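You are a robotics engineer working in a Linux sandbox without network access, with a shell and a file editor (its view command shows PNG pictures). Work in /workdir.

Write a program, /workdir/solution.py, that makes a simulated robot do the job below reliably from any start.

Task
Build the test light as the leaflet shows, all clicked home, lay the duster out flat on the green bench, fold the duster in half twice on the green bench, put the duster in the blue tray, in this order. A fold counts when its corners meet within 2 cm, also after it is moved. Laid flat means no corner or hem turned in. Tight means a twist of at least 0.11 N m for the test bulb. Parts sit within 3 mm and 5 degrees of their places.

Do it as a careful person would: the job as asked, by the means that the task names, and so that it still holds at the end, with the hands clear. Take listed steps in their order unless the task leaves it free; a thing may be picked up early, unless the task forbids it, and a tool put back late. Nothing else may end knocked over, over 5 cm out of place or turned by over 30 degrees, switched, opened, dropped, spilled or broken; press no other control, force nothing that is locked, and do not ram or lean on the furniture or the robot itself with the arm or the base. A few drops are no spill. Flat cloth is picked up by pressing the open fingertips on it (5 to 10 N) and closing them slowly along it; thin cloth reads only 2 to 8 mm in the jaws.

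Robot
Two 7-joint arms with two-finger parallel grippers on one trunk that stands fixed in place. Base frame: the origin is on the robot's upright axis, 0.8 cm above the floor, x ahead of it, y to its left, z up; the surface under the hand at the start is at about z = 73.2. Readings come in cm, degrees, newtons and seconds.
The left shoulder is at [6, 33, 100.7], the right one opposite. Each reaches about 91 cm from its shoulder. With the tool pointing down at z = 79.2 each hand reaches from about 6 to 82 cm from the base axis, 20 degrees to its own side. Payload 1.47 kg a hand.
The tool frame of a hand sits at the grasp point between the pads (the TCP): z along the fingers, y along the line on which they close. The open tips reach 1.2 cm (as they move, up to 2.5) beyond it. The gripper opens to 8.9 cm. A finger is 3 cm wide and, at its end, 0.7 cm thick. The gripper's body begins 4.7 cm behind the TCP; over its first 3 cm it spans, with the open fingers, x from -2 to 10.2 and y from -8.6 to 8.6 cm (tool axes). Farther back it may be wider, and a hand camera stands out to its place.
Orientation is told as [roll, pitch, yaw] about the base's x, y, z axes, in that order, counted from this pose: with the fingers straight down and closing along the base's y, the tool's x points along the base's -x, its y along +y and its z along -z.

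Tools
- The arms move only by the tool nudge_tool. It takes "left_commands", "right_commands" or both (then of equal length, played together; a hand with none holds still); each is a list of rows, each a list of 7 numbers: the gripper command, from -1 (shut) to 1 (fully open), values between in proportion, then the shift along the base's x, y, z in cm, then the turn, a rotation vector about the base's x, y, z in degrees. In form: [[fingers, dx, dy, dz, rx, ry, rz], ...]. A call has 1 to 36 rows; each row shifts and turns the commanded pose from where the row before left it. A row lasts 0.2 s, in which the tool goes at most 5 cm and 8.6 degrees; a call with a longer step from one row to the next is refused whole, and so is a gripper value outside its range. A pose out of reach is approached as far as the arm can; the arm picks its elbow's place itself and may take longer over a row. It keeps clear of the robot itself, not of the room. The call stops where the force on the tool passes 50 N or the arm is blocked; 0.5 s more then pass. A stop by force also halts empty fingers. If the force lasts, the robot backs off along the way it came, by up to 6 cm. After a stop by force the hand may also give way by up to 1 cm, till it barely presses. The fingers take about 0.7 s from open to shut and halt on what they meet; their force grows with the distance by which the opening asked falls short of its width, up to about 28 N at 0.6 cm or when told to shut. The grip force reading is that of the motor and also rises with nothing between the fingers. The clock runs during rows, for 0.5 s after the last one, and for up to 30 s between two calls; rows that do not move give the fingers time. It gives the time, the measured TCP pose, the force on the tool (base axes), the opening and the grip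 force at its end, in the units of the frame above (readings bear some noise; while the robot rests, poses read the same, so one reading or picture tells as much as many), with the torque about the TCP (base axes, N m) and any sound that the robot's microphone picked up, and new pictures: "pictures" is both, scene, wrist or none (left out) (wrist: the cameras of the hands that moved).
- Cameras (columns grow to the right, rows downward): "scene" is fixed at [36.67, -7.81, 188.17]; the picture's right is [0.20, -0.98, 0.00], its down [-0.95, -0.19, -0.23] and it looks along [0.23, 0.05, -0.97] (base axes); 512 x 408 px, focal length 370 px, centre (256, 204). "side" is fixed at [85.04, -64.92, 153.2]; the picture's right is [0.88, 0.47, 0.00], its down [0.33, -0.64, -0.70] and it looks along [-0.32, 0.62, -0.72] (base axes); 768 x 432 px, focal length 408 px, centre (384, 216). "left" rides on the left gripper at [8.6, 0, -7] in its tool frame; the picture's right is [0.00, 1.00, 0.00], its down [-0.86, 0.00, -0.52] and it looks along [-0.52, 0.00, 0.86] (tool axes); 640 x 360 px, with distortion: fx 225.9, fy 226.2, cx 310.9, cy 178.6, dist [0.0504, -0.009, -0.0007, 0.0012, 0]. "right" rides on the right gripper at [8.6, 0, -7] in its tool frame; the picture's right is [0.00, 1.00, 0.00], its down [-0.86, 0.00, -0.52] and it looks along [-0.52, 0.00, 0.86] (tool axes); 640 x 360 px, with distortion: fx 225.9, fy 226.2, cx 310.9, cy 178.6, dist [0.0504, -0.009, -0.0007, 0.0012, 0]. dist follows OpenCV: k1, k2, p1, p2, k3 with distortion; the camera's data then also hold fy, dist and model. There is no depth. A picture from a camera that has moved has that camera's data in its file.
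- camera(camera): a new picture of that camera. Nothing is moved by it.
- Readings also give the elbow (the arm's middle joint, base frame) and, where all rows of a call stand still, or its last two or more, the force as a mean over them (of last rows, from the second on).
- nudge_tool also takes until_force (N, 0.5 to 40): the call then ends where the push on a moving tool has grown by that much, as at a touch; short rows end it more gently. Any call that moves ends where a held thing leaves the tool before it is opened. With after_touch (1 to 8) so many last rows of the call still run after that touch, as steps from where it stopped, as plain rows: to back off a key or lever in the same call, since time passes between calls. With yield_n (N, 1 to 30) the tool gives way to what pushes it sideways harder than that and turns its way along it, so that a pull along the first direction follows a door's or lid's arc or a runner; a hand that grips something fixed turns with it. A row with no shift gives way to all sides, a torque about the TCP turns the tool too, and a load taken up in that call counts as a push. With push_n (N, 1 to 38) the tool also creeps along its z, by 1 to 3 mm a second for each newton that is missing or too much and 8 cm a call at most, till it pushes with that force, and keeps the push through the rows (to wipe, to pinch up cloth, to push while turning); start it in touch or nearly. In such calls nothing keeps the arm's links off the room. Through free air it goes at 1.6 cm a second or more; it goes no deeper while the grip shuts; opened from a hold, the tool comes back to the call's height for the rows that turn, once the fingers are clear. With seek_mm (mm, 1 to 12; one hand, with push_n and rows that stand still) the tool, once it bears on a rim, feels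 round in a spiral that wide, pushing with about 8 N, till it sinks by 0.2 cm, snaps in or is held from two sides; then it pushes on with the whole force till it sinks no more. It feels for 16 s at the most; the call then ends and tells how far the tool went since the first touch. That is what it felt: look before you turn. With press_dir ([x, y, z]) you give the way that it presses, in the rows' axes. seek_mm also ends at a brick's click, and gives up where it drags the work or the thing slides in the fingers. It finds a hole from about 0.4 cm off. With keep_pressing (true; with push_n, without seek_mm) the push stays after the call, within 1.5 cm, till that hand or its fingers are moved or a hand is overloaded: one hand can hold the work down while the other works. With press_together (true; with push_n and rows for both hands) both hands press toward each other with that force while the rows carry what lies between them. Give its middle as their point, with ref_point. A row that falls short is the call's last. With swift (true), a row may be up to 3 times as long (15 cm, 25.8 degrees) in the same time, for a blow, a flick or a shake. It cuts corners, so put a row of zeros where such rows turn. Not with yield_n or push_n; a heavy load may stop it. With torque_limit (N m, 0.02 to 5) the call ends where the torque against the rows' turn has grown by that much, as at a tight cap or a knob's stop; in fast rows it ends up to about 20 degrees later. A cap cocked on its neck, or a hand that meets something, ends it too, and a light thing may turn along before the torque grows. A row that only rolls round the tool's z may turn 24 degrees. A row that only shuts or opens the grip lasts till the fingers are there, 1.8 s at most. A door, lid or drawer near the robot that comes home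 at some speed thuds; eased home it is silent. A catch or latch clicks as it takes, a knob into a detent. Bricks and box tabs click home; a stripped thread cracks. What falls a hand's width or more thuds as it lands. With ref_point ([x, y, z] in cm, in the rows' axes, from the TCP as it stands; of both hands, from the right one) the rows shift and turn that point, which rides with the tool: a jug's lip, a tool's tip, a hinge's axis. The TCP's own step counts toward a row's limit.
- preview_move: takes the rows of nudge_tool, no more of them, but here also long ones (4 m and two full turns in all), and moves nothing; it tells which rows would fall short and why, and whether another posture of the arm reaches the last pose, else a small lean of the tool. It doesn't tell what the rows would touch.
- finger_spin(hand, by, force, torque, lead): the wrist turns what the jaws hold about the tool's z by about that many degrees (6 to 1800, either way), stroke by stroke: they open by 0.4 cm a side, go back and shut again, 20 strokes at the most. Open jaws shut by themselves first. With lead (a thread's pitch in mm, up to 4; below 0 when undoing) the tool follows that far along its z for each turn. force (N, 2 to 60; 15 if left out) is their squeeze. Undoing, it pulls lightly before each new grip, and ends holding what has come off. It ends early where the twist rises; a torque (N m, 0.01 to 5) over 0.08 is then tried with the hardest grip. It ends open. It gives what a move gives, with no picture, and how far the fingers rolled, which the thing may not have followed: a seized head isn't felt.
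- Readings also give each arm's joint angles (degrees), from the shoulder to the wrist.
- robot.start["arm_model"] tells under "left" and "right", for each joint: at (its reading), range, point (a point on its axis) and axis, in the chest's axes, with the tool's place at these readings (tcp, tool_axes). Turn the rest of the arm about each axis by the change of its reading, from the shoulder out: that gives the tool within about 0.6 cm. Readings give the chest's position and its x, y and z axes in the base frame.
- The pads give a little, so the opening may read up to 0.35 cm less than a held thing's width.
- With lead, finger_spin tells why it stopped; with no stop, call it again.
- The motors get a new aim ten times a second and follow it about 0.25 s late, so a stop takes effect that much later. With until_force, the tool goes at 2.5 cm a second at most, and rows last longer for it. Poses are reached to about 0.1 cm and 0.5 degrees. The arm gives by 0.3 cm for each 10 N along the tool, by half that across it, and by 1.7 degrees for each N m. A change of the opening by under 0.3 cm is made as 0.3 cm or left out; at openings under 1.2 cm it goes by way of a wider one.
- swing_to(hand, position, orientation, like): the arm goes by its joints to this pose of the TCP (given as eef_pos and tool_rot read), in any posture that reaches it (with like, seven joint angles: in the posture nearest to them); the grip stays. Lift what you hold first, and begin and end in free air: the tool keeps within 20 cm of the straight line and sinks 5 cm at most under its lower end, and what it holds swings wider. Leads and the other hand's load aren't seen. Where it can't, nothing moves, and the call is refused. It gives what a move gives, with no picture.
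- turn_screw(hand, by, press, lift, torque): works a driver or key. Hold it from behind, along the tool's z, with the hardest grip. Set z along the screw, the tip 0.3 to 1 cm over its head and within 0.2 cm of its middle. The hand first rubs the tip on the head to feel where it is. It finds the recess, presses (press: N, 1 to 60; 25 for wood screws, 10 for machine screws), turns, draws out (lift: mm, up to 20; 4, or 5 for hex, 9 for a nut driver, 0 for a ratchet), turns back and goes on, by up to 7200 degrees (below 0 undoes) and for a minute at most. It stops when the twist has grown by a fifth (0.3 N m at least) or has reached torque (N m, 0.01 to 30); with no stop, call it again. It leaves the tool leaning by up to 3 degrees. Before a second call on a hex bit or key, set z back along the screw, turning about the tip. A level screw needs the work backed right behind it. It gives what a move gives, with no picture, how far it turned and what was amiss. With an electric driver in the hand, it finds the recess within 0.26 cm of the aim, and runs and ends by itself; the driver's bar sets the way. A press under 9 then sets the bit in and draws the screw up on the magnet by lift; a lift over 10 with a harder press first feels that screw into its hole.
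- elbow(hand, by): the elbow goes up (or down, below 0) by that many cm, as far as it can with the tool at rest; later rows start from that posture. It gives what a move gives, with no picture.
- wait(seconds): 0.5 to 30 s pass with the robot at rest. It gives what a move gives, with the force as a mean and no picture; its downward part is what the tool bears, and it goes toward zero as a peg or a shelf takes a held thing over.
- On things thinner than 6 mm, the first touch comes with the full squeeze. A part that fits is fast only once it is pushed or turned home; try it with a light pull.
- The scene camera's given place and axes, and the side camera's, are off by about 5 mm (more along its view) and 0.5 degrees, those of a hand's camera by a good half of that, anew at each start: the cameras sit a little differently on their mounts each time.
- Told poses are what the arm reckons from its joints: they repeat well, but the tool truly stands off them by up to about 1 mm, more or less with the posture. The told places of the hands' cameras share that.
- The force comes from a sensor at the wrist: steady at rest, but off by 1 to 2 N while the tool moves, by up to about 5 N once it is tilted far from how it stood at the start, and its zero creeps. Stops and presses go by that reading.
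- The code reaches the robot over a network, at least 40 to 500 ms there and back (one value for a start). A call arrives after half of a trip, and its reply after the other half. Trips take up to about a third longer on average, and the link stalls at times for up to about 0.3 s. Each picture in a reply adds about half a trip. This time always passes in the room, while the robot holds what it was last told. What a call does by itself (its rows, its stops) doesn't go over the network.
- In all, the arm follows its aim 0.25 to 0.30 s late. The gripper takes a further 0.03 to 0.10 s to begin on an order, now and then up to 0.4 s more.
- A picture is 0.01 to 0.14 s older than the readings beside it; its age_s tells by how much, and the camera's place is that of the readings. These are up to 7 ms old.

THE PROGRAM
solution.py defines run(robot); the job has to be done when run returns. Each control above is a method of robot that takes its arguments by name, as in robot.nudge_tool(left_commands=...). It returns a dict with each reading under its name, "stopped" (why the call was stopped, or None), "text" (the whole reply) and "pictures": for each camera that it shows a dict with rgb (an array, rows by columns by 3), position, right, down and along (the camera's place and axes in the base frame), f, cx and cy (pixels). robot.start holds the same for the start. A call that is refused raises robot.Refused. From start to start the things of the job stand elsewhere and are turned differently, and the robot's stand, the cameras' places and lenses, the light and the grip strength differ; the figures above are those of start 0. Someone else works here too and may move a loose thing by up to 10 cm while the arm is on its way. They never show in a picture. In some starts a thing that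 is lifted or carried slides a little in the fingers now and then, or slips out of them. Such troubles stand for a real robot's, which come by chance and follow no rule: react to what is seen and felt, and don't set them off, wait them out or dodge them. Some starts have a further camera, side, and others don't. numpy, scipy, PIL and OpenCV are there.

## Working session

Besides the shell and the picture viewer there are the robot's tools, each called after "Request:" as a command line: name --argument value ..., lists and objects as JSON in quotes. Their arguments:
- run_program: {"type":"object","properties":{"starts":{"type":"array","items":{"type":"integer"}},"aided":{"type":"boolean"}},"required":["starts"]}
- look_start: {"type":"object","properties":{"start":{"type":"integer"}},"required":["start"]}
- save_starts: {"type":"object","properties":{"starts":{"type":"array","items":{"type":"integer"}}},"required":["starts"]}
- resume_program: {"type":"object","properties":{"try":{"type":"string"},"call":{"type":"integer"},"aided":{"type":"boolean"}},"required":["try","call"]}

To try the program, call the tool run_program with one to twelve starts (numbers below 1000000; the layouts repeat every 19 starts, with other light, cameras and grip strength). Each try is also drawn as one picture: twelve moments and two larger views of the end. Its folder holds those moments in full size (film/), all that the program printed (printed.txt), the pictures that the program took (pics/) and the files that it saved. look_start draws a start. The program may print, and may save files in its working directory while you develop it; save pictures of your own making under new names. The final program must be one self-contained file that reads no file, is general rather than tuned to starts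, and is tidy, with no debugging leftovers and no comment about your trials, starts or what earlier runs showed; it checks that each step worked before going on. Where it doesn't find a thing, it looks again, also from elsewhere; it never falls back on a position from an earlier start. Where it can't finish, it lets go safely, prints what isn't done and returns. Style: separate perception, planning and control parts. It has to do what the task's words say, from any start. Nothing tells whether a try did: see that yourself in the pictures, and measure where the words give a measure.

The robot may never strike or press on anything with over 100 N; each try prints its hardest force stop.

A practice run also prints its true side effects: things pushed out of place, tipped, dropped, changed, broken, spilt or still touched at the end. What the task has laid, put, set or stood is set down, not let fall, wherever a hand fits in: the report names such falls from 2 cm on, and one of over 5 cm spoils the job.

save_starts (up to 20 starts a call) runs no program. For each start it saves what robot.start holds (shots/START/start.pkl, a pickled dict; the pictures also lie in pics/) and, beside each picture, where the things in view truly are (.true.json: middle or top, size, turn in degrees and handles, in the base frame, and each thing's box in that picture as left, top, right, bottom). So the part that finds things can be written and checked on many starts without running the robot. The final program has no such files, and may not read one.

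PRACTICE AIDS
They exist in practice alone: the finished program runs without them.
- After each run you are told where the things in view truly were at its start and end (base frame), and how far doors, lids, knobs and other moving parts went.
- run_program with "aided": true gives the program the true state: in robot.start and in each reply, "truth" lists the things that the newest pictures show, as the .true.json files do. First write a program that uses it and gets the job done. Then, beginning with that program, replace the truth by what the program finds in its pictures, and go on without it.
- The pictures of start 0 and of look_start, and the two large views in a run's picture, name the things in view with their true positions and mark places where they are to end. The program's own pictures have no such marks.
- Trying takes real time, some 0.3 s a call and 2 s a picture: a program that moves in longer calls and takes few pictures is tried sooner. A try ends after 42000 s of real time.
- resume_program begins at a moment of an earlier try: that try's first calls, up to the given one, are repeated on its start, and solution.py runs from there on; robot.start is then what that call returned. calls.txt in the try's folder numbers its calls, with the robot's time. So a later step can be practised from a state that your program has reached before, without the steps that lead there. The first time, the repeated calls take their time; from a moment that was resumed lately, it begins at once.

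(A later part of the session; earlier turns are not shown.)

```bash
cd /workdir && cat src/00_head.py src/10_models.py src/20_view.py src/40_arm.py src/60_hand.py
```

```text
"""Build the test light, lay the duster flat, fold it twice and put it in the tray.

Lengths are in cm and angles in degrees. Poses are 4x4 matrices. All planning is done in the
work frame: its origin lies on the bench top under the middle of the test light's board,
x points to the back of the bench, y to the left and z up.
"""
import itertools
from dataclasses import dataclass, field

import cv2
import numpy as np
from scipy import ndimage, optimize
from scipy.spatial import cKDTree
from scipy.spatial.transform import Rotation

# ======================================================================================
# Geometry
# ======================================================================================

UP = np.array([0.0, 0.0, 1.0])
TOOL_DOWN = np.diag([-1.0, 1.0, -1.0])


class Failure(Exception):
    """A step of the job can't be finished."""


class Mishap(Exception):
    """One action went wrong; the step may look again and go on."""


def unit(v):
    v = np.asarray(v, float)
    return v / np.maximum(np.linalg.norm(v, axis=-1, keepdims=True), 1e-12)


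def length(v):
    return np.linalg.norm(v, axis=-1)


def wrap(angle):
    return (angle + 180) % 360 - 180


def bearing(v):
    v = np.asarray(v)
    return np.degrees(np.arctan2(v[..., 1], v[..., 0]))


def heading(angle):
    a = np.radians(angle)
    return np.stack([np.cos(a), np.sin(a)], -1)


def at_height(xy, z):
    xy = np.asarray(xy, float)[..., :2]
    return np.concatenate([xy, np.zeros_like(xy[..., :1]) + np.asarray(z)[..., None]], -1)


def turn(vector):
    return Rotation.from_rotvec(np.asarray(vector, float), degrees=True).as_matrix()


def turn_vector(rotation):
    return Rotation.from_matrix(rotation).as_rotvec(degrees=True)


def pose_of(position=(0, 0, 0), rotation=np.eye(3)):
    position, rotation = np.asarray(position, float), np.asarray(rotation, float)
    pose = np.zeros(np.broadcast_shapes(position.shape[:-1], rotation.shape[:-2]) + (4, 4))
    pose[..., :3, :3], pose[..., :3, 3], pose[..., 3, 3] = rotation, position, 1
    return pose


def inverse(pose):
    return np.linalg.inv(pose)


def apply(pose, points):
    return np.asarray(points, float) @ pose[:3, :3].T + pose[:3, 3]


def shifted(pose, offset):
    return pose_of(offset) @ pose


def raised(pose, dz):
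    return shifted(pose, UP * dz)


def attitude(azimuth, lean=(0, 0)):
    """Tool rotation: the camera side faces `azimuth`, the fingers lean by the level vector `lean`."""
    return turn([lean[1], -lean[0], 0]) @ turn(UP * (azimuth + 180)) @ TOOL_DOWN


def azimuth_and_lean(rotation):
    axis = rotation[:3, 2]
    lean = unit(axis[:2]) * np.degrees(np.arctan2(length(axis[:2]), -axis[2]))
    return bearing(turn([-lean[1], lean[0], 0]) @ rotation[:3, 0]), lean


def grid(low, high, step):
    """Points of a level raster, indexed [x, y]."""
    return np.stack(np.meshgrid(*(np.arange(a, b + step / 2, step) for a, b in zip(low, high)), indexing="ij"), -1)


FULL_OPENING = 8.88


def tip_reach(opening):
    """How far the fingertips stand beyond the TCP."""
    return np.interp(opening, [0, 2.2, 3.3, 4.39, 5.5, 6.68, 7.8, 8.88], [2.5, 2.54, 2.48, 2.37, 2.2, 1.96, 1.63, 1.22])


# ======================================================================================
# Perception
# ======================================================================================


class View:
    """One picture with the camera that took it, placed in the work frame."""

    def __init__(self, picture, pose, tool=None, opening=None):
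        self.rgb = np.ascontiguousarray(picture["rgb"])
        self.focal = np.array([picture["f"], picture.get("fy", picture["f"])])
        self.centre = np.array([picture["cx"], picture["cy"]])
        self.distortion = np.array(picture.get("dist", np.zeros(5)), float)
        self.pose, self.tool, self.opening = pose, tool, opening

    @staticmethod
    def told_pose(picture):
        axes = np.column_stack([picture["right"], picture["down"], picture["along"]])
        return pose_of(picture["position"], turn(turn_vector(axes)))

    @property
    def eye(self):
        return self.pose[:3, 3]

    def project(self, points):
        local = (np.asarray(points, float) - self.eye) @ self.pose[:3, :3]
        x, y = np.moveaxis(local[..., :2] / np.maximum(local[..., 2:], 0.2), -1, 0)
        k1, k2, p1, p2, k3 = self.distortion
        r = np.minimum(x * x + y * y, 4)
        gain = 1 + r * (k1 + r * (k2 + r * k3)) + 2 * np.clip(p1 * y + p2 * x, -0.1, 0.1)
        return np.stack([x * gain + p2 * r, y * gain + p1 * r], -1) * self.focal + self.centre

    def rays(self, pixels):
        flat = ((np.asarray(pixels, float) - self.centre) / self.focal).reshape(-1, 1, 2)
        ideal = cv2.undistortPoints(flat, np.eye(3), self.distortion).reshape(np.shape(pixels))
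        return unit(at_height(ideal, 1)) @ self.pose[:3, :3].T

    def on_level(self, pixels, z):
        """Where the pixels' rays meet the level plane at height z."""
        rays = self.rays(pixels)
        return self.eye + rays * (z - self.eye[2]) / np.minimum(rays[..., 2:], -1e-3)

    def sample(self, image, points, outside=0.0):
        """Values of an image of this view at the given points."""
        pixels = self.project(points).astype(np.float32)
        table = pixels.reshape(-1, pixels.shape[-2], 2)
        values = cv2.remap(image, table, None, cv2.INTER_LINEAR, borderValue=(outside,) * 4)
        return values.reshape(pixels.shape[:-1] + image.shape[2:])


class Arm:
    """Kinematics of one arm in the base frame, for many postures at once."""

    def __init__(self, start, side):
        model, chest = start["arm_model"][side], np.array(start["chest position"])
        self.zero = np.array(model["at"])
        self.low, self.high = np.array(model["range"]).T
        self.points, self.axes = np.array(model["point"]) + chest, unit(model["axis"])
        self.tool = pose_of(np.array(model["tcp"]) + chest, turn(turn_vector(np.array(model["tool_axes"]).T)))
        self.shoulder = self.points[0]

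    def chain(self, joints):
        """Tool poses, joint places and joint axes for postures of shape (n, 7)."""
        motion = np.broadcast_to(np.eye(4), (len(joints), 4, 4))
        places, axes = [], []
        for point, axis, angle in zip(self.points, self.axes, (joints - self.zero).T):
            places.append(motion[:, :3, :3] @ point + motion[:, :3, 3])
            axes.append(motion[:, :3, :3] @ axis)
            rotation = turn(angle[:, None] * axis)
            motion = motion @ pose_of(point - rotation @ point, rotation)
        return motion @ self.tool, np.stack(places, 1), np.stack(axes, 1)

    def solve(self, poses):
        """Elbow-up postures for tool poses (n, 4, 4), and which of them are reached with room to spare."""
        joints = np.tile([0.0, 15, 0, 105, 0, 60, 0], (len(poses), 1))
        wrist = poses[:, :3, 3] - 24 * poses[:, :3, 2]
        joints[:, 0] = bearing(wrist - self.shoulder) * np.sign(self.axes[0, 2])
        tool, _, axes = self.chain(joints)
        roll = np.swapaxes(tool[:, :3, :3], 1, 2) @ poses[:, :3, :3]
        sense = np.sign(np.sum(axes[:, 6] * tool[:, :3, 2], 1))
        joints[:, 6] = sense * np.degrees(np.arctan2(roll[:, 1, 0] - roll[:, 0, 1], roll[:, 0, 0] + roll[:, 1, 1]))
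        ease = np.array([1, 1, 0.5, 1, 1, 1, 1])
        for _ in range(16):
            tool, places, axes = self.chain(joints)
            twist = np.radians(turn_vector(poses[:, :3, :3] @ np.swapaxes(tool[:, :3, :3], 1, 2)))
            error = np.concatenate([(poses[:, :3, 3] - tool[:, :3, 3]) / 30, twist], 1)
            rates = np.concatenate([np.cross(axes, tool[:, None, :3, 3] - places) / 30, axes], 2) * ease[:, None]
            normal = rates @ np.swapaxes(rates, 1, 2) + 1e-3 * np.eye(7)
            step = ease * np.degrees(np.linalg.solve(normal, rates @ error[..., None])[..., 0])
            joints += step * np.minimum(1, 20 / (np.abs(step).max(1, keepdims=True) + 1e-9))
        joints[:, [4, 6]] = wrap(joints[:, [4, 6]])
        inside = np.all((joints > self.low + 6) & (joints < self.high - 6), 1)
        return joints, inside & (length(error) < 2e-3) & (joints[:, 3] > 34) & (joints[:, 3] < 165)


# ======================================================================================
# Control
# ======================================================================================


class Link:
    """The connection to the robot; it keeps the newest readings and the sounds heard."""

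    def __init__(self, robot):
        self.robot, self.reading = robot, robot.start

    def call(self, name, **arguments):
        try:
            reply = getattr(self.robot, name)(**arguments)
        except self.robot.Refused as refusal:
            raise Mishap(f"{name} was refused: {refusal}") from None
        if "left_eef_pos" in reply:
            self.reading = reply
        return reply


class Hand:
    """Moves one hand and takes pictures with its camera, all in the work frame."""

    def __init__(self, link, side):
        self.link, self.side = link, side
        self.arm = Arm(link.robot.start, side)
        self.frame = np.eye(4)
        self.asked = FULL_OPENING
        self.told_mount = inverse(self.pose) @ View.told_pose(link.robot.start["pictures"][side])
        self.mount = self.told_mount
        self.commanded = None

    def read(self, name):
        return np.array(self.link.reading[f"{self.side}_{name}"])

    @property
    def pose(self):
        rotation = Rotation.from_euler("xyz", self.read("tool_rot"), degrees=True).as_matrix() @ TOOL_DOWN
        return inverse(self.frame) @ pose_of(self.read("eef_pos"), rotation)

    @property
    def aim(self):
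        """The pose that the next row starts from."""
        if self.commanded is not None and length(self.commanded[:3, 3] - self.read("eef_pos")) < 0.25:
            return inverse(self.frame) @ self.commanded
        return self.pose

    @property
    def opening(self):
        return float(self.read("gripper_width"))

    @property
    def shoulder(self):
        return apply(inverse(self.frame), self.arm.shoulder)

    def outward(self, point):
        return bearing(np.asarray(point)[..., :2] - self.shoulder[:2])

    def way(self, start, end, step, least=1):
        """Poses from start to end, turning the wrist the way round that keeps it off its stops."""
        ends = []
        for pose in (start, end):
            (azimuth, lean), middle = azimuth_and_lean(pose), self.outward(pose[:3, 3])
            ends.append(np.r_[pose[:3, 3], middle + wrap(azimuth - middle), lean])
        change = ends[1] - ends[0]
        count = int(np.ceil(max(least, length(change[:3]) / step, (abs(change[3]) + length(change[4:])) / 8.4)))
        return [pose_of(s[:3], attitude(s[3], s[4:])) for s in np.linspace(*ends, count + 1)[1:]]

    def row(self, start, end, opening=None):
        """One row of a move, in the robot's axes."""
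        if opening is not None:
            self.asked = opening
        shift = self.frame[:3, :3] @ (end[:3, 3] - start[:3, 3])
        twist = self.frame[:3, :3] @ turn_vector(end[:3, :3] @ start[:3, :3].T)
        return [float(v) for v in (np.clip(2 * self.asked / FULL_OPENING - 1, -1, 1), *shift, *twist)]

    def play(self, rows, **options):
        for first in range(0, len(rows), 36):
            reply = self.link.call("nudge_tool", **{f"{self.side}_commands": rows[first:first + 36]}, **options)
            if reply["stopped"] or "push_n" in options:
                self.commanded = None
            if reply["stopped"]:
                break
        return reply

    def move(self, *stations, opening=None, step=4.5, **options):
        """Straight moves through the stations; an unasked stop is a mishap."""
        poses = [self.aim]
        for station in stations:
            poses += self.way(poses[-1], station, step)
        self.commanded = self.frame @ poses[-1]
        reply = self.play([self.row(a, b, opening) for a, b in zip(poses, poses[1:])], **options)
        if reply["stopped"] and not ("until_force" in options and "asked" in reply["stopped"]):
            raise Mishap(reply["stopped"])
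        return reply

    def fingers(self, *openings, **options):
        """Drives the fingers through the openings, a row each, with the hand at rest."""
        return self.play([self.row(np.eye(4), np.eye(4), opening) for opening in openings], **options)

    def swing(self, pose):
        """Goes to the pose by the joints, ending with the elbow up."""
        target = self.commanded = self.frame @ pose
        angles = Rotation.from_matrix(target[:3, :3] @ TOOL_DOWN).as_euler("xyz", degrees=True)
        reply = self.link.call("swing_to", hand=self.side, position=target[:3, 3].tolist(),
                               orientation=angles.tolist(), like=self.arm.solve(target[None])[0][0].tolist())
        if reply["stopped"]:
            raise Mishap(reply["stopped"])

    def view(self):
        picture = self.link.call("camera", camera=self.side)["pictures"][self.side]
        tool = inverse(self.frame) @ View.told_pose(picture) @ inverse(self.told_mount)
        return View(picture, tool @ self.mount, tool, self.opening)
```

```bash
cd /workdir && cat dev/hooks.py dev/ch.py dev/e6.py dev/e3h.py; cat last.sh; cat dev/tops.py
```

```text
# ---------------- dev hooks ----------------
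import os,time,json,glob,pickle
np.set_printoptions(precision=2,suppress=True,linewidth=190)
_T0=time.time(); _LOG=open('log.txt','w') if 'runs' in os.getcwd() else None
def log(*a): print('%4.0f'%(time.time()-_T0),*a,file=_LOG,flush=True)
def start_id(): return int(os.getcwd().split('start')[-1].split('_')[0])
def shot_truth(i):
    T={}
    for f in glob.glob(f'/workdir/shots/{i}/pics/*.true.json'):
        for t in json.load(open(f))['things']:
            if t['name']=='blue tray' and 'top' not in t: continue
            T[t['name']]=t
    return T
def true_frame(T):
    b=T['green bench']; return pose_of(b['top'],turn(UP*(b['yaw']+90)))@pose_of([-12.39,18.32,0])
TRUTH={}; _N=[0]
_call=Link.call
def _logged(self,name,**kw):
    _N[0]+=1
    try: r=_call(self,name,**kw)
    except Mishap as e: log('   #',_N[0],e); raise
    for t in r.get('truth') or []:
        if t['name']=='blue tray' and 'top' not in t: continue
        TRUTH[t['name']]=t
    if r.get('stopped') and 'asked' not in r['stopped'] and 'seek_mm' not in kw: log('   #',_N[0],name,'STOPPED',r['stopped'])
    return r
Link.call=_logged
_V=[0]
def keep(v,tag,**extra):
    os.makedirs('v',exist_ok=True)
    d=dict(png=cv2.imencode('.png',v.rgb[...,::-1])[1],f=v.focal[0],fy=v.focal[1],cx=v.centre[0],cy=v.centre[1],dist=v.distortion,pose=v.pose,tool=v.tool,opening=v.opening,truth=dict(TRUTH),call=_N[0],**extra)
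    pickle.dump(d,open('v/%03d_%s.pkl'%(_V[0],tag),'wb')); _V[0]+=1
def loadv(f):
    d=pickle.load(open(f,'rb')); d['rgb']=cv2.imdecode(d['png'],1)[...,::-1]; v=View(d,d['pose'],d['tool'],d['opening']); v.d=d; return v
def extra(r): return ' | '.join(l.split('; the commanded')[0] for l in r['text'].split('\n') if not l.startswith(('left_','right_','chest','clock','right joints','left joints','stops so far')))
def fix_start(robot):
    """resume support"""
    d=pickle.load(open(f'/workdir/shots/{start_id()%19}/start.pkl','rb'))
    if 'arm_model' not in robot.start or robot.start.get('clock',1)>0:
        r=robot.wait(seconds=1); r['arm_model']=d['arm_model']
        r['pictures']={c:robot.camera(camera=c)['pictures'][c] for c in('left','right','scene')}
        robot.start=r
def rig(robot):
    fix_start(robot)
    L=Link(robot); T=shot_truth(start_id()); F=true_frame(T); TRUTH.update(T)
    l,r=Hand(L,'left'),Hand(L,'right'); l.frame=r.frame=F
    for h in (l,r): h.asked=0 if h.read('grasp_force')>8 else h.opening
    for t in robot.start.get('truth') or []:
        if t['name']!='blue tray': TRUTH[t['name']]=t
    return L,l,r,F
def tipp(p,R,w): return pose_of(np.array(p,float)-R[:,2]*tip_reach(w),R)
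def heard(r): return ' '.join(l for l in r['text'].split('\n') if l.startswith('heard'))
_TOP=[0]
def corners(F): return apply(inverse(F),TRUTH['duster']['own_corners'])
def save_top(im,tag):
    cv2.putText(im,tag,(3,345),0,0.45,(255,255,255),1); cv2.imwrite('top%02d.png'%_TOP[0],im); _TOP[0]+=1
def top_image(v,c,half=22):
    k=176/half; P=at_height(grid(np.array(c)-half,np.array(c)+half-1/k,1/k),.2)
    im=v.sample(v.rgb,P)[::-1,::-1,::-1].copy(); return im,k
def survey(l,c,tag,H=40,half=22):
    if l.asked<8: l.move(raised(l.aim,1),opening=8.88)
    cand=[];cost=[]
    for da in range(-140,141,20):
        for ln in (18,10,0):
            a=l.outward(c)+da; R=attitude(a,heading(a)*ln); cand.append(pose_of(np.r_[c+heading(a)*H*np.tan(np.radians(18-ln)),H]-R@[8.56,0,-7],R)); cost.append(abs(da)/60+(18-ln)/5)
    cand=np.array(cand); q,ok=l.arm.solve(l.frame@cand); ok&=apply(inverse(l.frame),l.arm.chain(q)[1][:,3])[:,1]<55
    l.swing(cand[np.argmin(np.where(ok,cost,99))]); v=l.view(); keep(v,'top')
    im,k=top_image(v,c,half); C=corners(l.frame)
    for i,p in enumerate(C):
        o=(int((c[1]+half-p[1])*k),int((c[0]+half-p[0])*k)); cv2.circle(im,o,2,(0,0,255),1); cv2.putText(im,'%d'%i,(o[0]+5,o[1]),0,0.35,(255,0,0),1)
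    save_top(im,'%s %s open %.2f'%(start_id(),tag,TRUTH['duster']['lies_open'])); log(tag,'t%.0f'%l.link.reading['clock'],TRUTH['duster']['lies_open'],C.round(1).tolist()); survey.v=v; return C
def snap(h,tag):
    v=h.view(); save_top(cv2.resize(v.rgb[::-1,::-1,::-1][90:350,199:459],(352,352),interpolation=cv2.INTER_CUBIC),tag+' w%.2f'%h.opening); log(tag,h.opening,corners(h.frame).round(1).tolist())
def scene(L,F,c,tag):
    p=L.call('camera',camera='scene')['pictures']['scene']; v=View(p,inverse(F)@View.told_pose(p))
    save_top(cv2.resize(cv2.getRectSubPix(v.rgb[...,::-1].copy(),(200,200),tuple(v.project(c))),(352,352),interpolation=cv2.INTER_CUBIC),tag)
def both(hands,*stations,step=4.5,opening=None,**o):
    ways=[[h.aim] for h in hands]
    for st in stations:
        n=max(len(h.way(w[-1],p,step)) for h,w,p in zip(hands,ways,st))
        for h,w,p in zip(hands,ways,st): w+=h.way(w[-1],p,step,n)
    rows={}
    for h,w in zip(hands,ways): h.commanded=h.frame@w[-1]; rows[h.side+'_commands']=[h.row(a,b,opening) for a,b in zip(w,w[1:])]
    for i in range(0,len(ways[0])-1,36):
        x=hands[0].link.call('nudge_tool',**{k:v[i:i+36] for k,v in rows.items()},**o)
        if x['stopped']: raise Mishap(x['stopped'])
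    if 'reach' in x['text']: log(extra(x)[:200])
    return x
def facing(h,p,closing):
    a=bearing(closing)+90
    return a if abs(wrap(a-h.outward(p)))<=90 else a+180
def pinch(h,p,R,w,push=6,n=5):
    h.move(tipp([*p,5],R,w),tipp([*p,.5],R,w),opening=w)
    h.fingers(w,w,*np.linspace(w,0,n),push_n=push); log('pinch',h.side,h.opening,h.pose[:3,3]-[*p,0])
def lift(h,dz): h.move(raised(h.aim,dz))
def easy(h,p,az,w=0,lean=(0,0)):
    out=heading(h.outward(p)); cand=np.array([tipp(p,attitude(az,np.array(lean)+out*a),w) for a in sorted(range(-40,61,5),key=abs)])
    ok=h.arm.solve(h.frame@cand)[1]
    if not ok.any(): raise Mishap('no pose %s'%p)
    return cand[np.argmax(ok)]
def slide(h,p,d,push=5,w=1.5,step=1.2,az=None,z=.6):
    p=np.array(p[:2],float); d=np.array(d,float)
    if az is None: az=facing(h,p,[d[1],-d[0]])
    P=easy(h,[*p,z],az,w); t=time.time()
    h.move(raised(P,6),P,opening=w); n=int(np.ceil(length(d)/step))
    x=h.play([h.row(np.eye(4),np.eye(4))]*3+[h.row(np.eye(4),pose_of([*d/n,0]))]*n,push_n=push)
    log('slide',h.pose[:3,3]-P[:3,3],h.read('wrist_force'),'%.0f'%(time.time()-t),x['stopped']); h.move(raised(h.pose,7))
CELL=.25
def cloth_mask(v,c,half=27):
    P=grid(np.array(c)-half,np.array(c)+half,CELL); hsv=cv2.cvtColor(v.sample(v.rgb,at_height(P,.3)),cv2.COLOR_RGB2HSV)
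    m=(hsv[...,0]>17)&(hsv[...,0]<33)&(hsv[...,1]>140); m=ndimage.binary_opening(m); lab,n=ndimage.label(m)
    return P,ndimage.binary_fill_holes(lab==np.argmax(np.bincount(lab.ravel())[1:])+1)
def ready(l,r):
    r.swing(easy(r,[*(r.shoulder[:2]+heading(-10)*38),24],-10)); l.move(pose_of([-8,22,24],l.pose[:3,:3])); l.swing(easy(l,[-8,22,22],l.outward([-8,22])))
def run(robot):
    L,l,r,F=rig(robot); c=np.array([-2,28.]); ready(l,r); tag='start'
    for k in range(13):
        survey(l,c,tag); P,m=cloth_mask(survey.v,c)
        if k==12: break
        s=np.array([(1,1),(-1,-1),(1,-1),(-1,1)][k%4]); d=unit(s)
        disc=(length(grid([-2.5]*2,[2.5]*2,CELL))<=2.5).astype(np.float32); fill=cv2.filter2D(m.astype(np.float32),-1,disc/disc.sum())
        rim=m&~ndimage.binary_erosion(m); p=P[rim][np.argmax(P[rim]@d+(.5-fill[rim])*20)]
        near=P[m&(length(P-p)<3)].mean(0); q=p+unit(near-p)*1.2
        goal=c+s*[17,13.5]
        if length(goal-q)<1: continue
        slide(l,q,goal-q,push=4,step=2,z=.4); tag='%s'%s
def setup(robot):
    L,l,r,F=rig(robot)
    pos=lambda n:apply(inverse(F),TRUTH[n]['centre'])
    def rep(tag,x,see=False,n='test bulb'):
        s=''
        if see: l.view(); s=f"B {pos(n)[2]:.1f} {TRUTH[n]['yaw']} H {pos('bulb holder')[2]:.1f} {TRUTH['bulb holder']['yaw']} rel {wrap(TRUTH[n]['yaw']-TRUTH['bulb holder']['yaw'])}"
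        log(tag,r.pose[:3,3],'%.1f'%azimuth_and_lean(r.pose)[0],'F',r.read('wrist_force'),'T',r.read('ft_torque')[2],heard(x),s); return x
    def rel(d=(0,0,0),a=0,n=1,**o): return r.play([r.row(np.eye(4),pose_of(d,turn(-UP*a)))]*n,**o)
    return L,l,r,rep,rel
def force(h): return h.frame[:3,:3].T@h.read('wrist_force')
def bear(h,target,xy=None,verbose=False):
    sounds=''
    for i in range(10):
        f=force(h); miss=target-f[2]
        if abs(miss)<2 and length(f[:2])<2: break
        arm=h.pose[:3,3]-h.shoulder; d=length(arm[:2])
        give=(d*UP-arm[2]*unit(arm*[1,1,0]))*d/4.5e4
        step=-give*np.clip(miss,-9,9)+np.r_[f[:2],0]/30
        x=h.play([h.row(np.eye(4),pose_of(step/3))]*3); sounds+=heard(x)
        if verbose: log('   bear',h.pose[:3,3],force(h),heard(x))
    L=h.link; L.reading['text']+='\n'+sounds
    return L.reading
#!/bin/bash
rm -f /workdir/view/a.png; d=$(ls -d /workdir/runs/*|tail -1); cut -c1-170 $d/log.txt; tail -1 $d/calls.txt; python /workdir/dev/tops.py $(basename $d|cut -c1-3) ${1:-0.8}
import sys,glob,cv2,numpy as np
sys.path.insert(0,'/workdir/dev')
from mont import mont
run=sys.argv[1]; sc=float(sys.argv[2]); ids=sys.argv[3:]
ds=sorted(glob.glob(f'/workdir/runs/{run}_start*'),key=lambda d:int(d.split('start')[-1].split('_')[0]))
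if ids: ds=[d for d in ds if d.split('start')[-1] in ids]
rows=[[cv2.imread(f) for f in sorted(glob.glob(d+'/top*.png'))] for d in ds]
n=min(max(map(len,rows)),int(2000/sc/352)); ims=[]
for r in rows: ims+=r+[np.zeros((352,352,3),np.uint8)]*(-len(r)%n)
cv2.imwrite('/workdir/view/a.png',mont(ims,n,sc))
```

View /workdir/start0/pics/000_side.png

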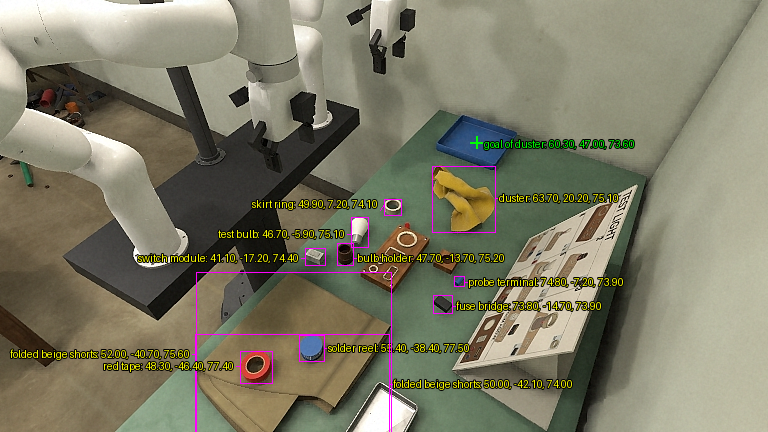

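```bash
cd /workdir && python - <<'E'
import sys; sys.path.insert(0,'dev')
from lib import *
for i in range(19):
    T=shot_truth(i); F=true_frame(T); d=pickle.load(open(f'shots/{i}/start.pkl','rb'))
    sh=[apply(inverse(F),Arm(d,s).shoulder).round(0) for s in('left','right')]
    print(i,'L',sh[0],'R',sh[1],'yaw %.0f'%bearing(F[:3,0]),'duster',apply(inverse(F),T['duster'].get('centre',T['duster'].get('top'))).round(0), 'side' in d['pictures'])
print(json.dumps(shot_truth(0)['duster']))
print([k for k in shot_truth(0)])
E
tail -3 runs/039_start5/log.txt; sed -n 75,80p runs/039_start5/calls.txt
```

```text
0 L [-55.  38.  27.] R [-51. -28.  27.] yaw -4 duster [ 3. 29.  2.] True
1 L [-41.  14.  27.] R [-46. -51.  27.] yaw 4 duster [-4. 33.  2.] True
2 L [-47.  33.  27.] R [-43. -33.  27.] yaw -3 duster [ 5. 27.  2.] True
3 L [-69.  33.  27.] R [-61. -32.  27.] yaw -7 duster [-6. 30.  2.] True
4 L [-49.  45.  26.] R [-45. -21.  26.] yaw -3 duster [ 2. 32.  2.] True
5 L [-42.  38.  27.] R [-38. -28.  27.] yaw -4 duster [-3. 26.  2.] True
6 L [-46.  45.  27.] R [-50. -21.  27.] yaw 3 duster [-0. 29.  2.] True
7 L [-37.  51.  27.] R [-49. -13.  27.] yaw 11 duster [-0. 31.  2.] True
8 L [-46.  40.  28.] R [-49. -26.  28.] yaw 2 duster [-2. 19.  2.] True
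9 L [-58.  25.  27.] R [-42. -39.  27.] yaw -14 duster [-2. 29.  2.] True
10 L [-55.  35.  28.] R [-46. -30.  28.] yaw -8 duster [-5. 30.  2.] True
11 L [-53.  39.  26.] R [-41. -26.  26.] yaw -11 duster [ 1. 33.  2.] True
12 L [-38.  51.  27.] R [-51. -13.  27.] yaw 11 duster [ 5. 26.  2.] True
13 L [-49.  36.  26.] R [-55. -29.  26.] yaw 5 duster [-2. 30.  2.] True
14 L [-52.  52.  26.] R [-48. -14.  26.] yaw -4 duster [-1. 30.  2.] True
15 L [-57.  34.  26.] R [-49. -32.  26.] yaw -7 duster [-1. 20.  2.] True
16 L [-40.  31.  27.] R [-53. -33.  27.] yaw 12 duster [ 3. 29.  2.] True
17 L [-54.  45.  27.] R [-54. -21.  27.] yaw 0 duster [-1. 31.  2.] True
18 L [-57.  42.  27.] R [-48. -23.  27.] yaw -8 duster [-2. 32.  2.] True
{"name": "duster", "centre": [63.7, 20.2, 75.1], "corners": [[74.4, 17.7, 73.3], [69.7, 28.3, 73.3], [54.3, 24.5, 74.2], [67.5, 6.4, 74.4]], "top_z": 78.9, "own_corners": [[54.6, 23.7, 73.3], [59.8, 17.1, 73.3], [67.5, 6.4, 74.4], [69.7, 28.3, 73.3]], "lies_open": 0.32, "box": [252, 162, 344, 234]}
['skirt ring', 'bulb holder', 'test bulb', 'switch module', 'fuse bridge', 'pilot neon', 'probe terminal', 'duster', 'green bench', 'blue tray', 'solder reel', 'folded beige shorts', 'red tape']
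 252 [ 1 -1] t141 0.9 [[-14.8, 36.2, 0.1], [-10.6, 9.6, 0.2], [16.4, 13.0, 0.4], [12.2, 37.5, 0.1]]
 261 slide [-5.74  6.11 -0.06] [ 0.3 -0.2  1.9] 9 None
 267 [-1  1] t152 0.98 [[-20.1, 42.2, 0.1], [-17.6, 14.8, 0.4], [9.6, 16.6, 0.1], [7.1, 43.9, 0.2]]
75 149.5 s nudge_tool
76 152.3 s swing_to
77 152.6 s camera
```

```bash
cd /workdir && cat >> dev/ch.py <<'E'
def sorted_corners(F):
    C=corners(F)[:,:2]; c=C.mean(0)
    return [C[np.argmax((C-c)@s)] for s in((-1,1),(-1,-1),(1,1),(1,-1))]  # NL NR FL FR
def fold1(L,l,r,F,short=3.2,lean_end=0,sweep=3,low=1.2):
    NL,NR,FL,FR=sorted_corners(F); hs=(l,r)
    along=unit(FL+FR-NL-NR); across=unit(NL-NR+FL-FR)
    p=[NL+along*1.6-across*1.5,NR+along*1.6+across*1.5]; q=[FL-along*short-across*1.5,FR-along*short+across*1.5]
    az=[bearing(across),bearing(-across)]
    for h,a,b in zip(hs,p,az): h.swing(easy(h,[*a,16],b))
    for h,a,b in zip(hs,p,az): pinch(h,a,easy(h,[*a,0],b)[:3,:3],3.5)
    st=[]
    for t in np.linspace(0,1,9)[1:]:
        s=(1-np.cos(np.pi*t))/2; z=low*s+9.5*np.sin(np.pi*t)
        st.append([easy(h,[*(a+(b-a)*s),z],c,lean=-along*lean_end*s) for h,a,b,c in zip(hs,p,q,az)])
    both(hs,*st[:4],step=2.5); scene(L,F,[*((NL+FR)/2),0],'mid'); both(hs,*st[4:],step=2.5)
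    snap(l,'end');snap(r,'end')
    both(hs,st[-1],st[-1],opening=2.5); snap(l,'open')
    both(hs,[shifted(s,[*along*sweep,0]) for s in st[-1]],step=1); snap(l,'swept')
    both(hs,[shifted(s,[*along*(sweep+1),14]) for s in st[-1]])
    r.swing(easy(r,[*(r.shoulder[:2]+heading(-10)*38),24],-10))
    return (NL+NR+FL+FR)/4
E
cat > dev/e7.py <<'E'
def run(robot):
    L,l,r,F=rig(robot)
    try:
        l.view(); c=fold1(L,l,r,F); survey(l,c,'fold1',H=32,half=18)
    except Exception as e: log('EXC',repr(e))
E
./build.sh dev/ch.py dev/e7.py
```

```text
(no output)
```

Request:
resume_program --try "039_start10" --call 77 --aided true

```text
start 10: the program ran to its end; ended at 208 s after 25 calls; force stops 0; side effects: none; picture: runs/040_start10/film.png
truly, at the start (base frame, cm): skirt ring middle [42.9, -14.4, 73.9], turned -165.0 degrees; bulb holder middle [73.3, -5.7, 75.0], turned 55.0 degrees; test bulb middle [46.6, 0.5, 75.0], turned 160.0 degrees; switch module middle [69.5, -13.2, 74.2], turned 115.0 degrees; fuse bridge middle [62.4, 3.1, 73.7], turned 36.0 degrees; pilot neon middle [49.5, -9.0, 73.7], turned 156.0 degrees; probe terminal middle [60.5, -23.7, 73.7], turned 92.0 degrees; duster middle [54.9, 20.9, 74.7], its own corners [[49.1, 29.4, 73.1], [50.1, 19.6, 73.2], [55.7, 14.1, 75.4], [60.2, 25.5, 73.1]], 30% lying open; green bench top [65.2, -29.4, 73.0], turned -98.0 degrees; blue tray top [61.2, 45.5, 73.4], turned -98.0 degrees; solder reel middle [50.1, -39.3, 77.4], turned -98.0 degrees; folded beige shorts middle [46.5, -41.3, 75.4], turned -97.0 degrees; folded beige shorts middle [44.5, -42.5, 73.8], turned -100.0 degrees; leaflet middle [89.4, -8.0, 86.3], turned -93.0 degrees; red tape middle [42.4,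 -46.7, 77.2], turned -98.0 degrees; dish middle [67.5, -47.9, 74.1], turned -98.0 degrees
truly, at the end (base frame, cm): skirt ring middle [42.9, -14.4, 73.9], turned -165.0 degrees; bulb holder middle [73.3, -5.7, 75.0], turned 55.0 degrees; test bulb middle [48.5, -1.4, 75.0], turned -60.0 degrees; switch module middle [69.5, -13.2, 74.2], turned 115.0 degrees; fuse bridge middle [74.4, 3.5, 73.7], turned 70.0 degrees; pilot neon middle [49.5, -9.0, 73.7], turned 156.0 degrees; probe terminal middle [60.5, -23.7, 73.7], turned 92.0 degrees; duster middle [61.0, 20.4, 73.2], its own corners [[65.2, 34.4, 73.3], [63.8, 7.1, 73.8], [65.6, 6.1, 73.1], [66.8, 33.6, 73.1]], 46% lying open; green bench top [65.2, -29.4, 73.0], turned -98.0 degrees; blue tray top [61.2, 45.5, 73.4], turned -98.0 degrees; red tape middle [42.4, -46.7, 77.2], turned -98.0 degrees; solder reel middle [50.1, -39.3, 77.4], turned -98.0 degrees; folded beige shorts middle [46.5, -41.3, 75.4], turned -97.0 degrees; folded beige shorts middle [44.5, -42.5, 73.8], turned -100.0 degrees; blue tray middle [61.2, 45.5, 74.4], turned -98.0 degrees; dish middle [67.5, -47.9, 74.1], turned -98.0 degrees
```

```bash
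cd /workdir && ./last.sh 1
```

```text
 233 pinch left 0.2 [0.17 0.03 2.56]
 256 pinch right 0.2 [0.1  0.15 2.59]
 282 end 0.2 [[3.7, 44.8, 1.4], [5.3, 17.5, 0.4], [7.8, 16.9, 0.3], [5.2, 44.3, 0.1]]
 286 end 0.2 [[3.7, 44.8, 1.4], [5.3, 17.5, 0.4], [7.8, 16.9, 0.3], [5.2, 44.3, 0.1]]
 296 open 2.54 [[3.3, 44.8, 0.3], [5.4, 17.7, 0.4], [7.8, 16.9, 0.3], [5.2, 44.3, 0.1]]
 302 right hand out of reach, approached as far as the arm can: row 2 (row 2: the arm is stretched; short by 0.7 cm and 0.0 degrees)
 304 swept 2.54 [[3.6, 44.9, 0.3], [5.9, 17.6, 0.8], [7.8, 16.9, 0.1], [5.2, 44.3, 0.1]]
 308 right hand out of reach, approached as far as the arm can: row 1 (row 1: the arm is stretched; short by 2.4 cm and 0.0 degrees)
 316 fold1 t208 0.46 [[3.5, 44.9, 0.3], [5.9, 17.6, 0.8], [7.8, 16.9, 0.1], [5.2, 44.3, 0.1]]
102 207.9 s camera
```

View /workdir/view/a.png

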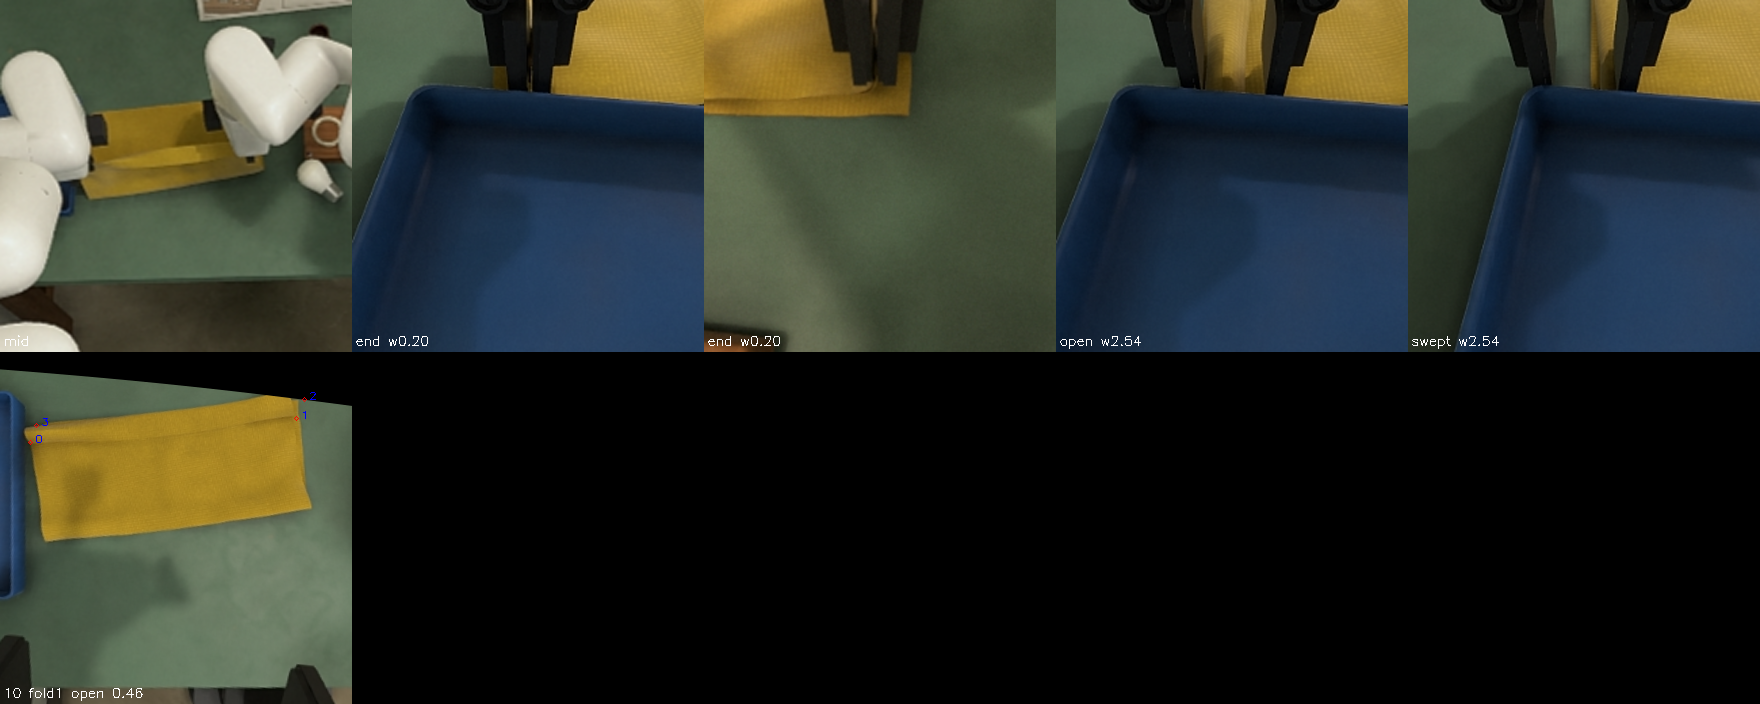

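```bash
cd /workdir && cat >> dev/ch.py <<'E'
def peek(h,p,az,lean,dist,tag,crop=130):
    """oblique close look at p; the camera stands on side az of it"""
    R=attitude(az,-heading(az)*lean); d=R@unit([-.35,0,.94]); P=pose_of(np.array(p)-d*dist-R@[8.56,0,-7],R)
    if h.asked<8: h.move(raised(h.aim,.5),opening=8.88)
    h.swing(P); v=h.view(); keep(v,'peek')
    save_top(cv2.resize(cv2.getRectSubPix(v.rgb[...,::-1].copy(),(2*crop,2*crop),tuple(v.project(p)))[::-1,::-1],(352,352),interpolation=cv2.INTER_CUBIC),tag)
E
python - <<'E'
import re
s=open('/workdir/dev/ch.py').read()
s=s.replace("scene(L,F,[*((NL+FR)/2),0],'mid'); ","").replace("snap(l,'end');snap(r,'end')","snap(r,'end')").replace("snap(l,'open')","snap(r,'open')").replace("snap(l,'swept')","snap(r,'swept')")
s=s.replace("[90:350,199:459]","[170:330,249:409]")
s=s.replace("both(hs,[shifted(s,[*along*sweep,0]) for s in st[-1]],step=1)","both(hs,[easy(h,[*(b+along*sweep),low],c,2.5) for h,b,c in zip(hs,q,az)],step=1)")
s=s.replace("both(hs,[shifted(s,[*along*(sweep+1),14]) for s in st[-1]])","both(hs,[easy(h,[*(b+along*sweep),8],c,2.5) for h,b,c in zip(hs,q,az)],[easy(h,[*(b-along*4),16],c,2.5) for h,b,c in zip(hs,q,az)])")
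s=s.replace("return (NL+NR+FL+FR)/4","return (NL+NR+3*FL+3*FR)/8")
open('/workdir/dev/ch.py','w').write(s)
E
cat > dev/e7.py <<'E'
def run(robot):
    L,l,r,F=rig(robot)
    try:
        l.view(); c=fold1(L,l,r,F,short=1.2,low=.8,sweep=4); survey(l,c,'fold1',H=26,half=17)
        peek(l,[c[0]+5,c[1]-12,0],-90,25,20,'right end',80)
        peek(l,[c[0]+5,c[1]+12,0],60,15,20,'left end',80)
    except Exception as e: log('EXC',repr(e))
E
./build.sh dev/ch.py dev/e7.py
```

```text
(no output)
```

Request:
resume_program --try "039_start10" --call 77 --aided true

```text
start 10: the program ran to its end; ended at 189 s after 12 calls; force stops 0; side effects: wl duster is still touched; picture: runs/041_start10/film.png
truly, at the start (base frame, cm): skirt ring middle [42.9, -14.4, 73.9], turned -165.0 degrees; bulb holder middle [73.3, -5.7, 75.0], turned 55.0 degrees; test bulb middle [46.6, 0.5, 75.0], turned 160.0 degrees; switch module middle [69.5, -13.2, 74.2], turned 115.0 degrees; fuse bridge middle [62.4, 3.1, 73.7], turned 36.0 degrees; pilot neon middle [49.5, -9.0, 73.7], turned 156.0 degrees; probe terminal middle [60.5, -23.7, 73.7], turned 92.0 degrees; duster middle [54.9, 20.9, 74.7], its own corners [[49.1, 29.4, 73.1], [50.1, 19.6, 73.2], [55.7, 14.1, 75.4], [60.2, 25.5, 73.1]], 30% lying open; green bench top [65.2, -29.4, 73.0], turned -98.0 degrees; blue tray top [61.2, 45.5, 73.4], turned -98.0 degrees; solder reel middle [50.1, -39.3, 77.4], turned -98.0 degrees; folded beige shorts middle [46.5, -41.3, 75.4], turned -97.0 degrees; folded beige shorts middle [44.5, -42.5, 73.8], turned -100.0 degrees; leaflet middle [89.4, -8.0, 86.3], turned -93.0 degrees; red tape middle [42.4, -46.7, 77.2], turned -98.0 degrees; dish middle [67.5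, -47.9, 74.1], turned -98.0 degrees
truly, at the end (base frame, cm): skirt ring middle [42.9, -14.4, 73.9], turned -165.0 degrees; bulb holder middle [73.3, -5.7, 75.0], turned 55.0 degrees; test bulb middle [48.5, -1.4, 75.0], turned -60.0 degrees; switch module middle [69.5, -13.2, 74.2], turned 115.0 degrees; fuse bridge middle [74.4, 3.5, 73.7], turned 70.0 degrees; pilot neon middle [49.5, -9.0, 73.7], turned 156.0 degrees; probe terminal middle [60.5, -23.7, 73.7], turned 92.0 degrees; duster middle [53.5, 21.3, 73.7], its own corners [[45.0, 35.2, 78.1], [39.1, 9.7, 73.5], [66.1, 6.7, 73.3], [67.2, 34.2, 73.1]], 89% lying open; green bench top [65.2, -29.4, 73.0], turned -98.0 degrees; blue tray top [61.2, 45.5, 73.4], turned -98.0 degrees; blue tray middle [61.2, 45.5, 74.4], turned -98.0 degrees
```

```bash
cd /workdir && ./last.sh 0.9
```

```text
  24 pinch left 0.2 [0.14 0.03 2.55]
  71 pinch right 0.66 [0.12 0.21 2.67]
  79    # 8 nudge_tool STOPPED stopped in row 4 (right hand): the held thing left the tool; the commanded pose is now the measured one
  79 EXC Mishap('stopped in row 4 (right hand): the held thing left the tool; the commanded pose is now the measured one')
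89 188.6 s nudge_toolTraceback (most recent call last):
  File "/workdir/dev/tops.py", line 9, in <module>
    for r in rows: ims+=r+[np.zeros((352,352,3),np.uint8)]*(-len(r)%n)
                                                            ~~~~~~~^~
ZeroDivisionError: integer modulo by zero
```

View /workdir/view/a.png

```text
The path /workdir/view/a.png does not exist. Please provide a valid path.
```

```bash
cd /workdir && tail -1 runs/039_start10/log.txt; ls runs/041_start10/film; cat > dev/e7.py <<'E'
def run(robot):
    L,l,r,F=rig(robot)
    try:
        l.view(); NL,NR,FL,FR=sorted_corners(F); along=unit(FL+FR-NL-NR); across=unit(NL-NR+FL-FR)
        l.swing(easy(l,[*NL,16],90)); a=NR+along*1.6+across*1.5; b=bearing(-across)
        r.swing(easy(r,[*a,10],b)); R=easy(r,[*a,0],b)[:3,:3]; w=3.5
        r.move(tipp([*a,5],R,w),tipp([*a,.5],R,w),opening=w); snap(r,'above')
        for w in (3.5,2.7,1.9,1.2,0): r.fingers(w,w,push_n=6); snap(r,'w')
        lift(r,2); snap(r,'up')
    except Exception as e: log('EXC',repr(e))
E
./build.sh dev/ch.py dev/e7.py
```

```text
 246 [-1  1] t159 0.98 [[-20.4, 42.4, 0.1], [-17.2, 15.1, 0.3], [9.7, 17.6, 0.3], [6.9, 44.9, 0.1]]
00_159s.png
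01_159s.png
02_163s.png
03_163s.png
04_163s.png
05_173s.png
06_173s.png
07_187s.png
08_187s.png
09_187s.png
10_189s.png
11_189s.png
```

Request:
resume_program --try "039_start10" --call 77 --aided true

```text
start 10: the program ran to its end; ended at 191 s after 21 calls; force stops 0; side effects: wl duster is still touched; picture: runs/042_start10/film.png
truly, at the start (base frame, cm): skirt ring middle [42.9, -14.4, 73.9], turned -165.0 degrees; bulb holder middle [73.3, -5.7, 75.0], turned 55.0 degrees; test bulb middle [46.6, 0.5, 75.0], turned 160.0 degrees; switch module middle [69.5, -13.2, 74.2], turned 115.0 degrees; fuse bridge middle [62.4, 3.1, 73.7], turned 36.0 degrees; pilot neon middle [49.5, -9.0, 73.7], turned 156.0 degrees; probe terminal middle [60.5, -23.7, 73.7], turned 92.0 degrees; duster middle [54.9, 20.9, 74.7], its own corners [[49.1, 29.4, 73.1], [50.1, 19.6, 73.2], [55.7, 14.1, 75.4], [60.2, 25.5, 73.1]], 30% lying open; green bench top [65.2, -29.4, 73.0], turned -98.0 degrees; blue tray top [61.2, 45.5, 73.4], turned -98.0 degrees; solder reel middle [50.1, -39.3, 77.4], turned -98.0 degrees; folded beige shorts middle [46.5, -41.3, 75.4], turned -97.0 degrees; folded beige shorts middle [44.5, -42.5, 73.8], turned -100.0 degrees; leaflet middle [89.4, -8.0, 86.3], turned -93.0 degrees; red tape middle [42.4, -46.7, 77.2], turned -98.0 degrees; dish middle [67.5, -47.9, 74.1], turned -98.0 degrees
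truly, at the end (base frame, cm): skirt ring middle [42.9, -14.4, 73.9], turned -165.0 degrees; bulb holder middle [73.3, -5.7, 75.0], turned 55.0 degrees; test bulb middle [48.5, -1.4, 75.0], turned -60.0 degrees; switch module middle [69.5, -13.2, 74.2], turned 115.0 degrees; fuse bridge middle [74.4, 3.5, 73.7], turned 70.0 degrees; pilot neon middle [49.5, -9.0, 73.7], turned 156.0 degrees; probe terminal middle [60.5, -23.7, 73.7], turned 92.0 degrees; duster middle [53.9, 20.5, 73.3], its own corners [[40.9, 35.0, 73.1], [42.1, 7.7, 74.7], [66.5, 5.7, 73.3], [68.1, 33.2, 73.1]], 96% lying open; green bench top [65.2, -29.4, 73.0], turned -98.0 degrees; blue tray top [61.2, 45.5, 73.4], turned -98.0 degrees; blue tray middle [61.2, 45.5, 74.4], turned -98.0 degrees
```

```bash
cd /workdir && ./last.sh 0.8
```

```text
  13 above 3.47 [[-20.4, 42.4, 0.1], [-17.2, 15.1, 0.3], [9.7, 17.6, 0.3], [6.9, 44.9, 0.1]]
  17 w 3.47 [[-20.4, 42.4, 0.1], [-17.2, 15.1, 0.2], [9.7, 17.6, 0.3], [6.9, 44.9, 0.1]]
  24 w 2.54 [[-20.4, 42.4, 0.1], [-16.8, 15.0, 0.1], [9.6, 17.5, 0.3], [6.8, 44.9, 0.1]]
  30 w 1.83 [[-20.4, 42.4, 0.1], [-16.3, 15.1, 0.1], [9.4, 17.3, 0.3], [6.9, 44.7, 0.1]]
  37 w 1.17 [[-20.4, 42.4, 0.1], [-16.0, 15.3, 0.1], [9.0, 17.0, 0.3], [6.7, 44.4, 0.1]]
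  61 w 0.27 [[-20.5, 42.4, 0.1], [-15.6, 15.3, 0.1], [8.7, 16.6, 0.3], [6.7, 44.2, 0.1]]
  69 up 0.23 [[-20.6, 42.1, 0.1], [-15.6, 15.2, 1.7], [8.8, 16.6, 0.3], [6.5, 44.1, 0.1]]
98 190.1 s camera
```

View /workdir/view/a.png

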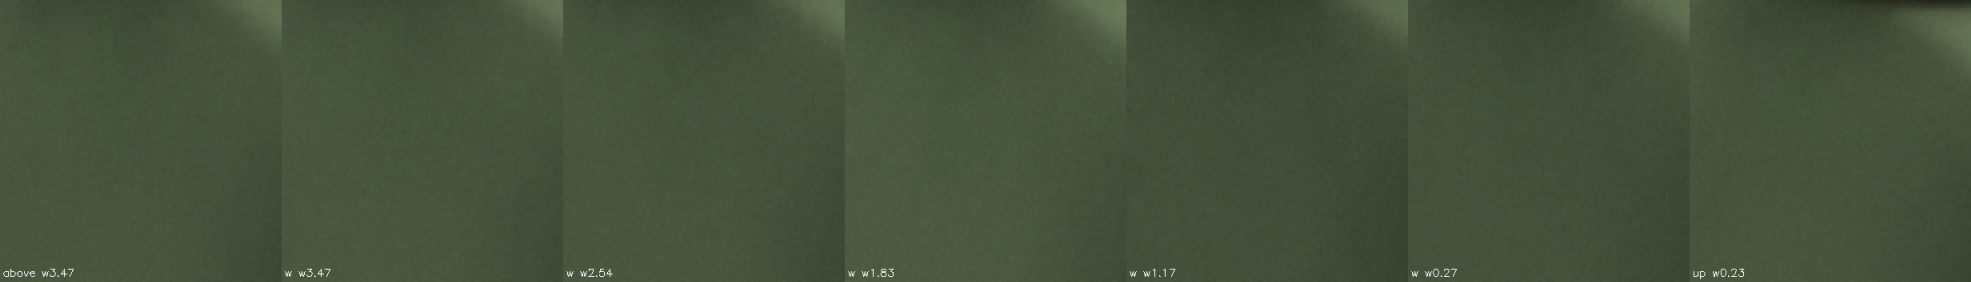

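```bash
cd /workdir && sed -i 's/\[170:330,249:409\]/[80:220,259:399]/' dev/ch.py && python - <<'E'
import glob,cv2,sys
sys.path.insert(0,'dev'); from mont import mont
fs=sorted(glob.glob('runs/042_start10/pics/*right.png'))[-7:]
cv2.imwrite('view/a.png',mont([cv2.imread(f)[::-1,::-1][80:220,259:399].copy() for f in fs],7,2))
E
```

```text
(no output)
```

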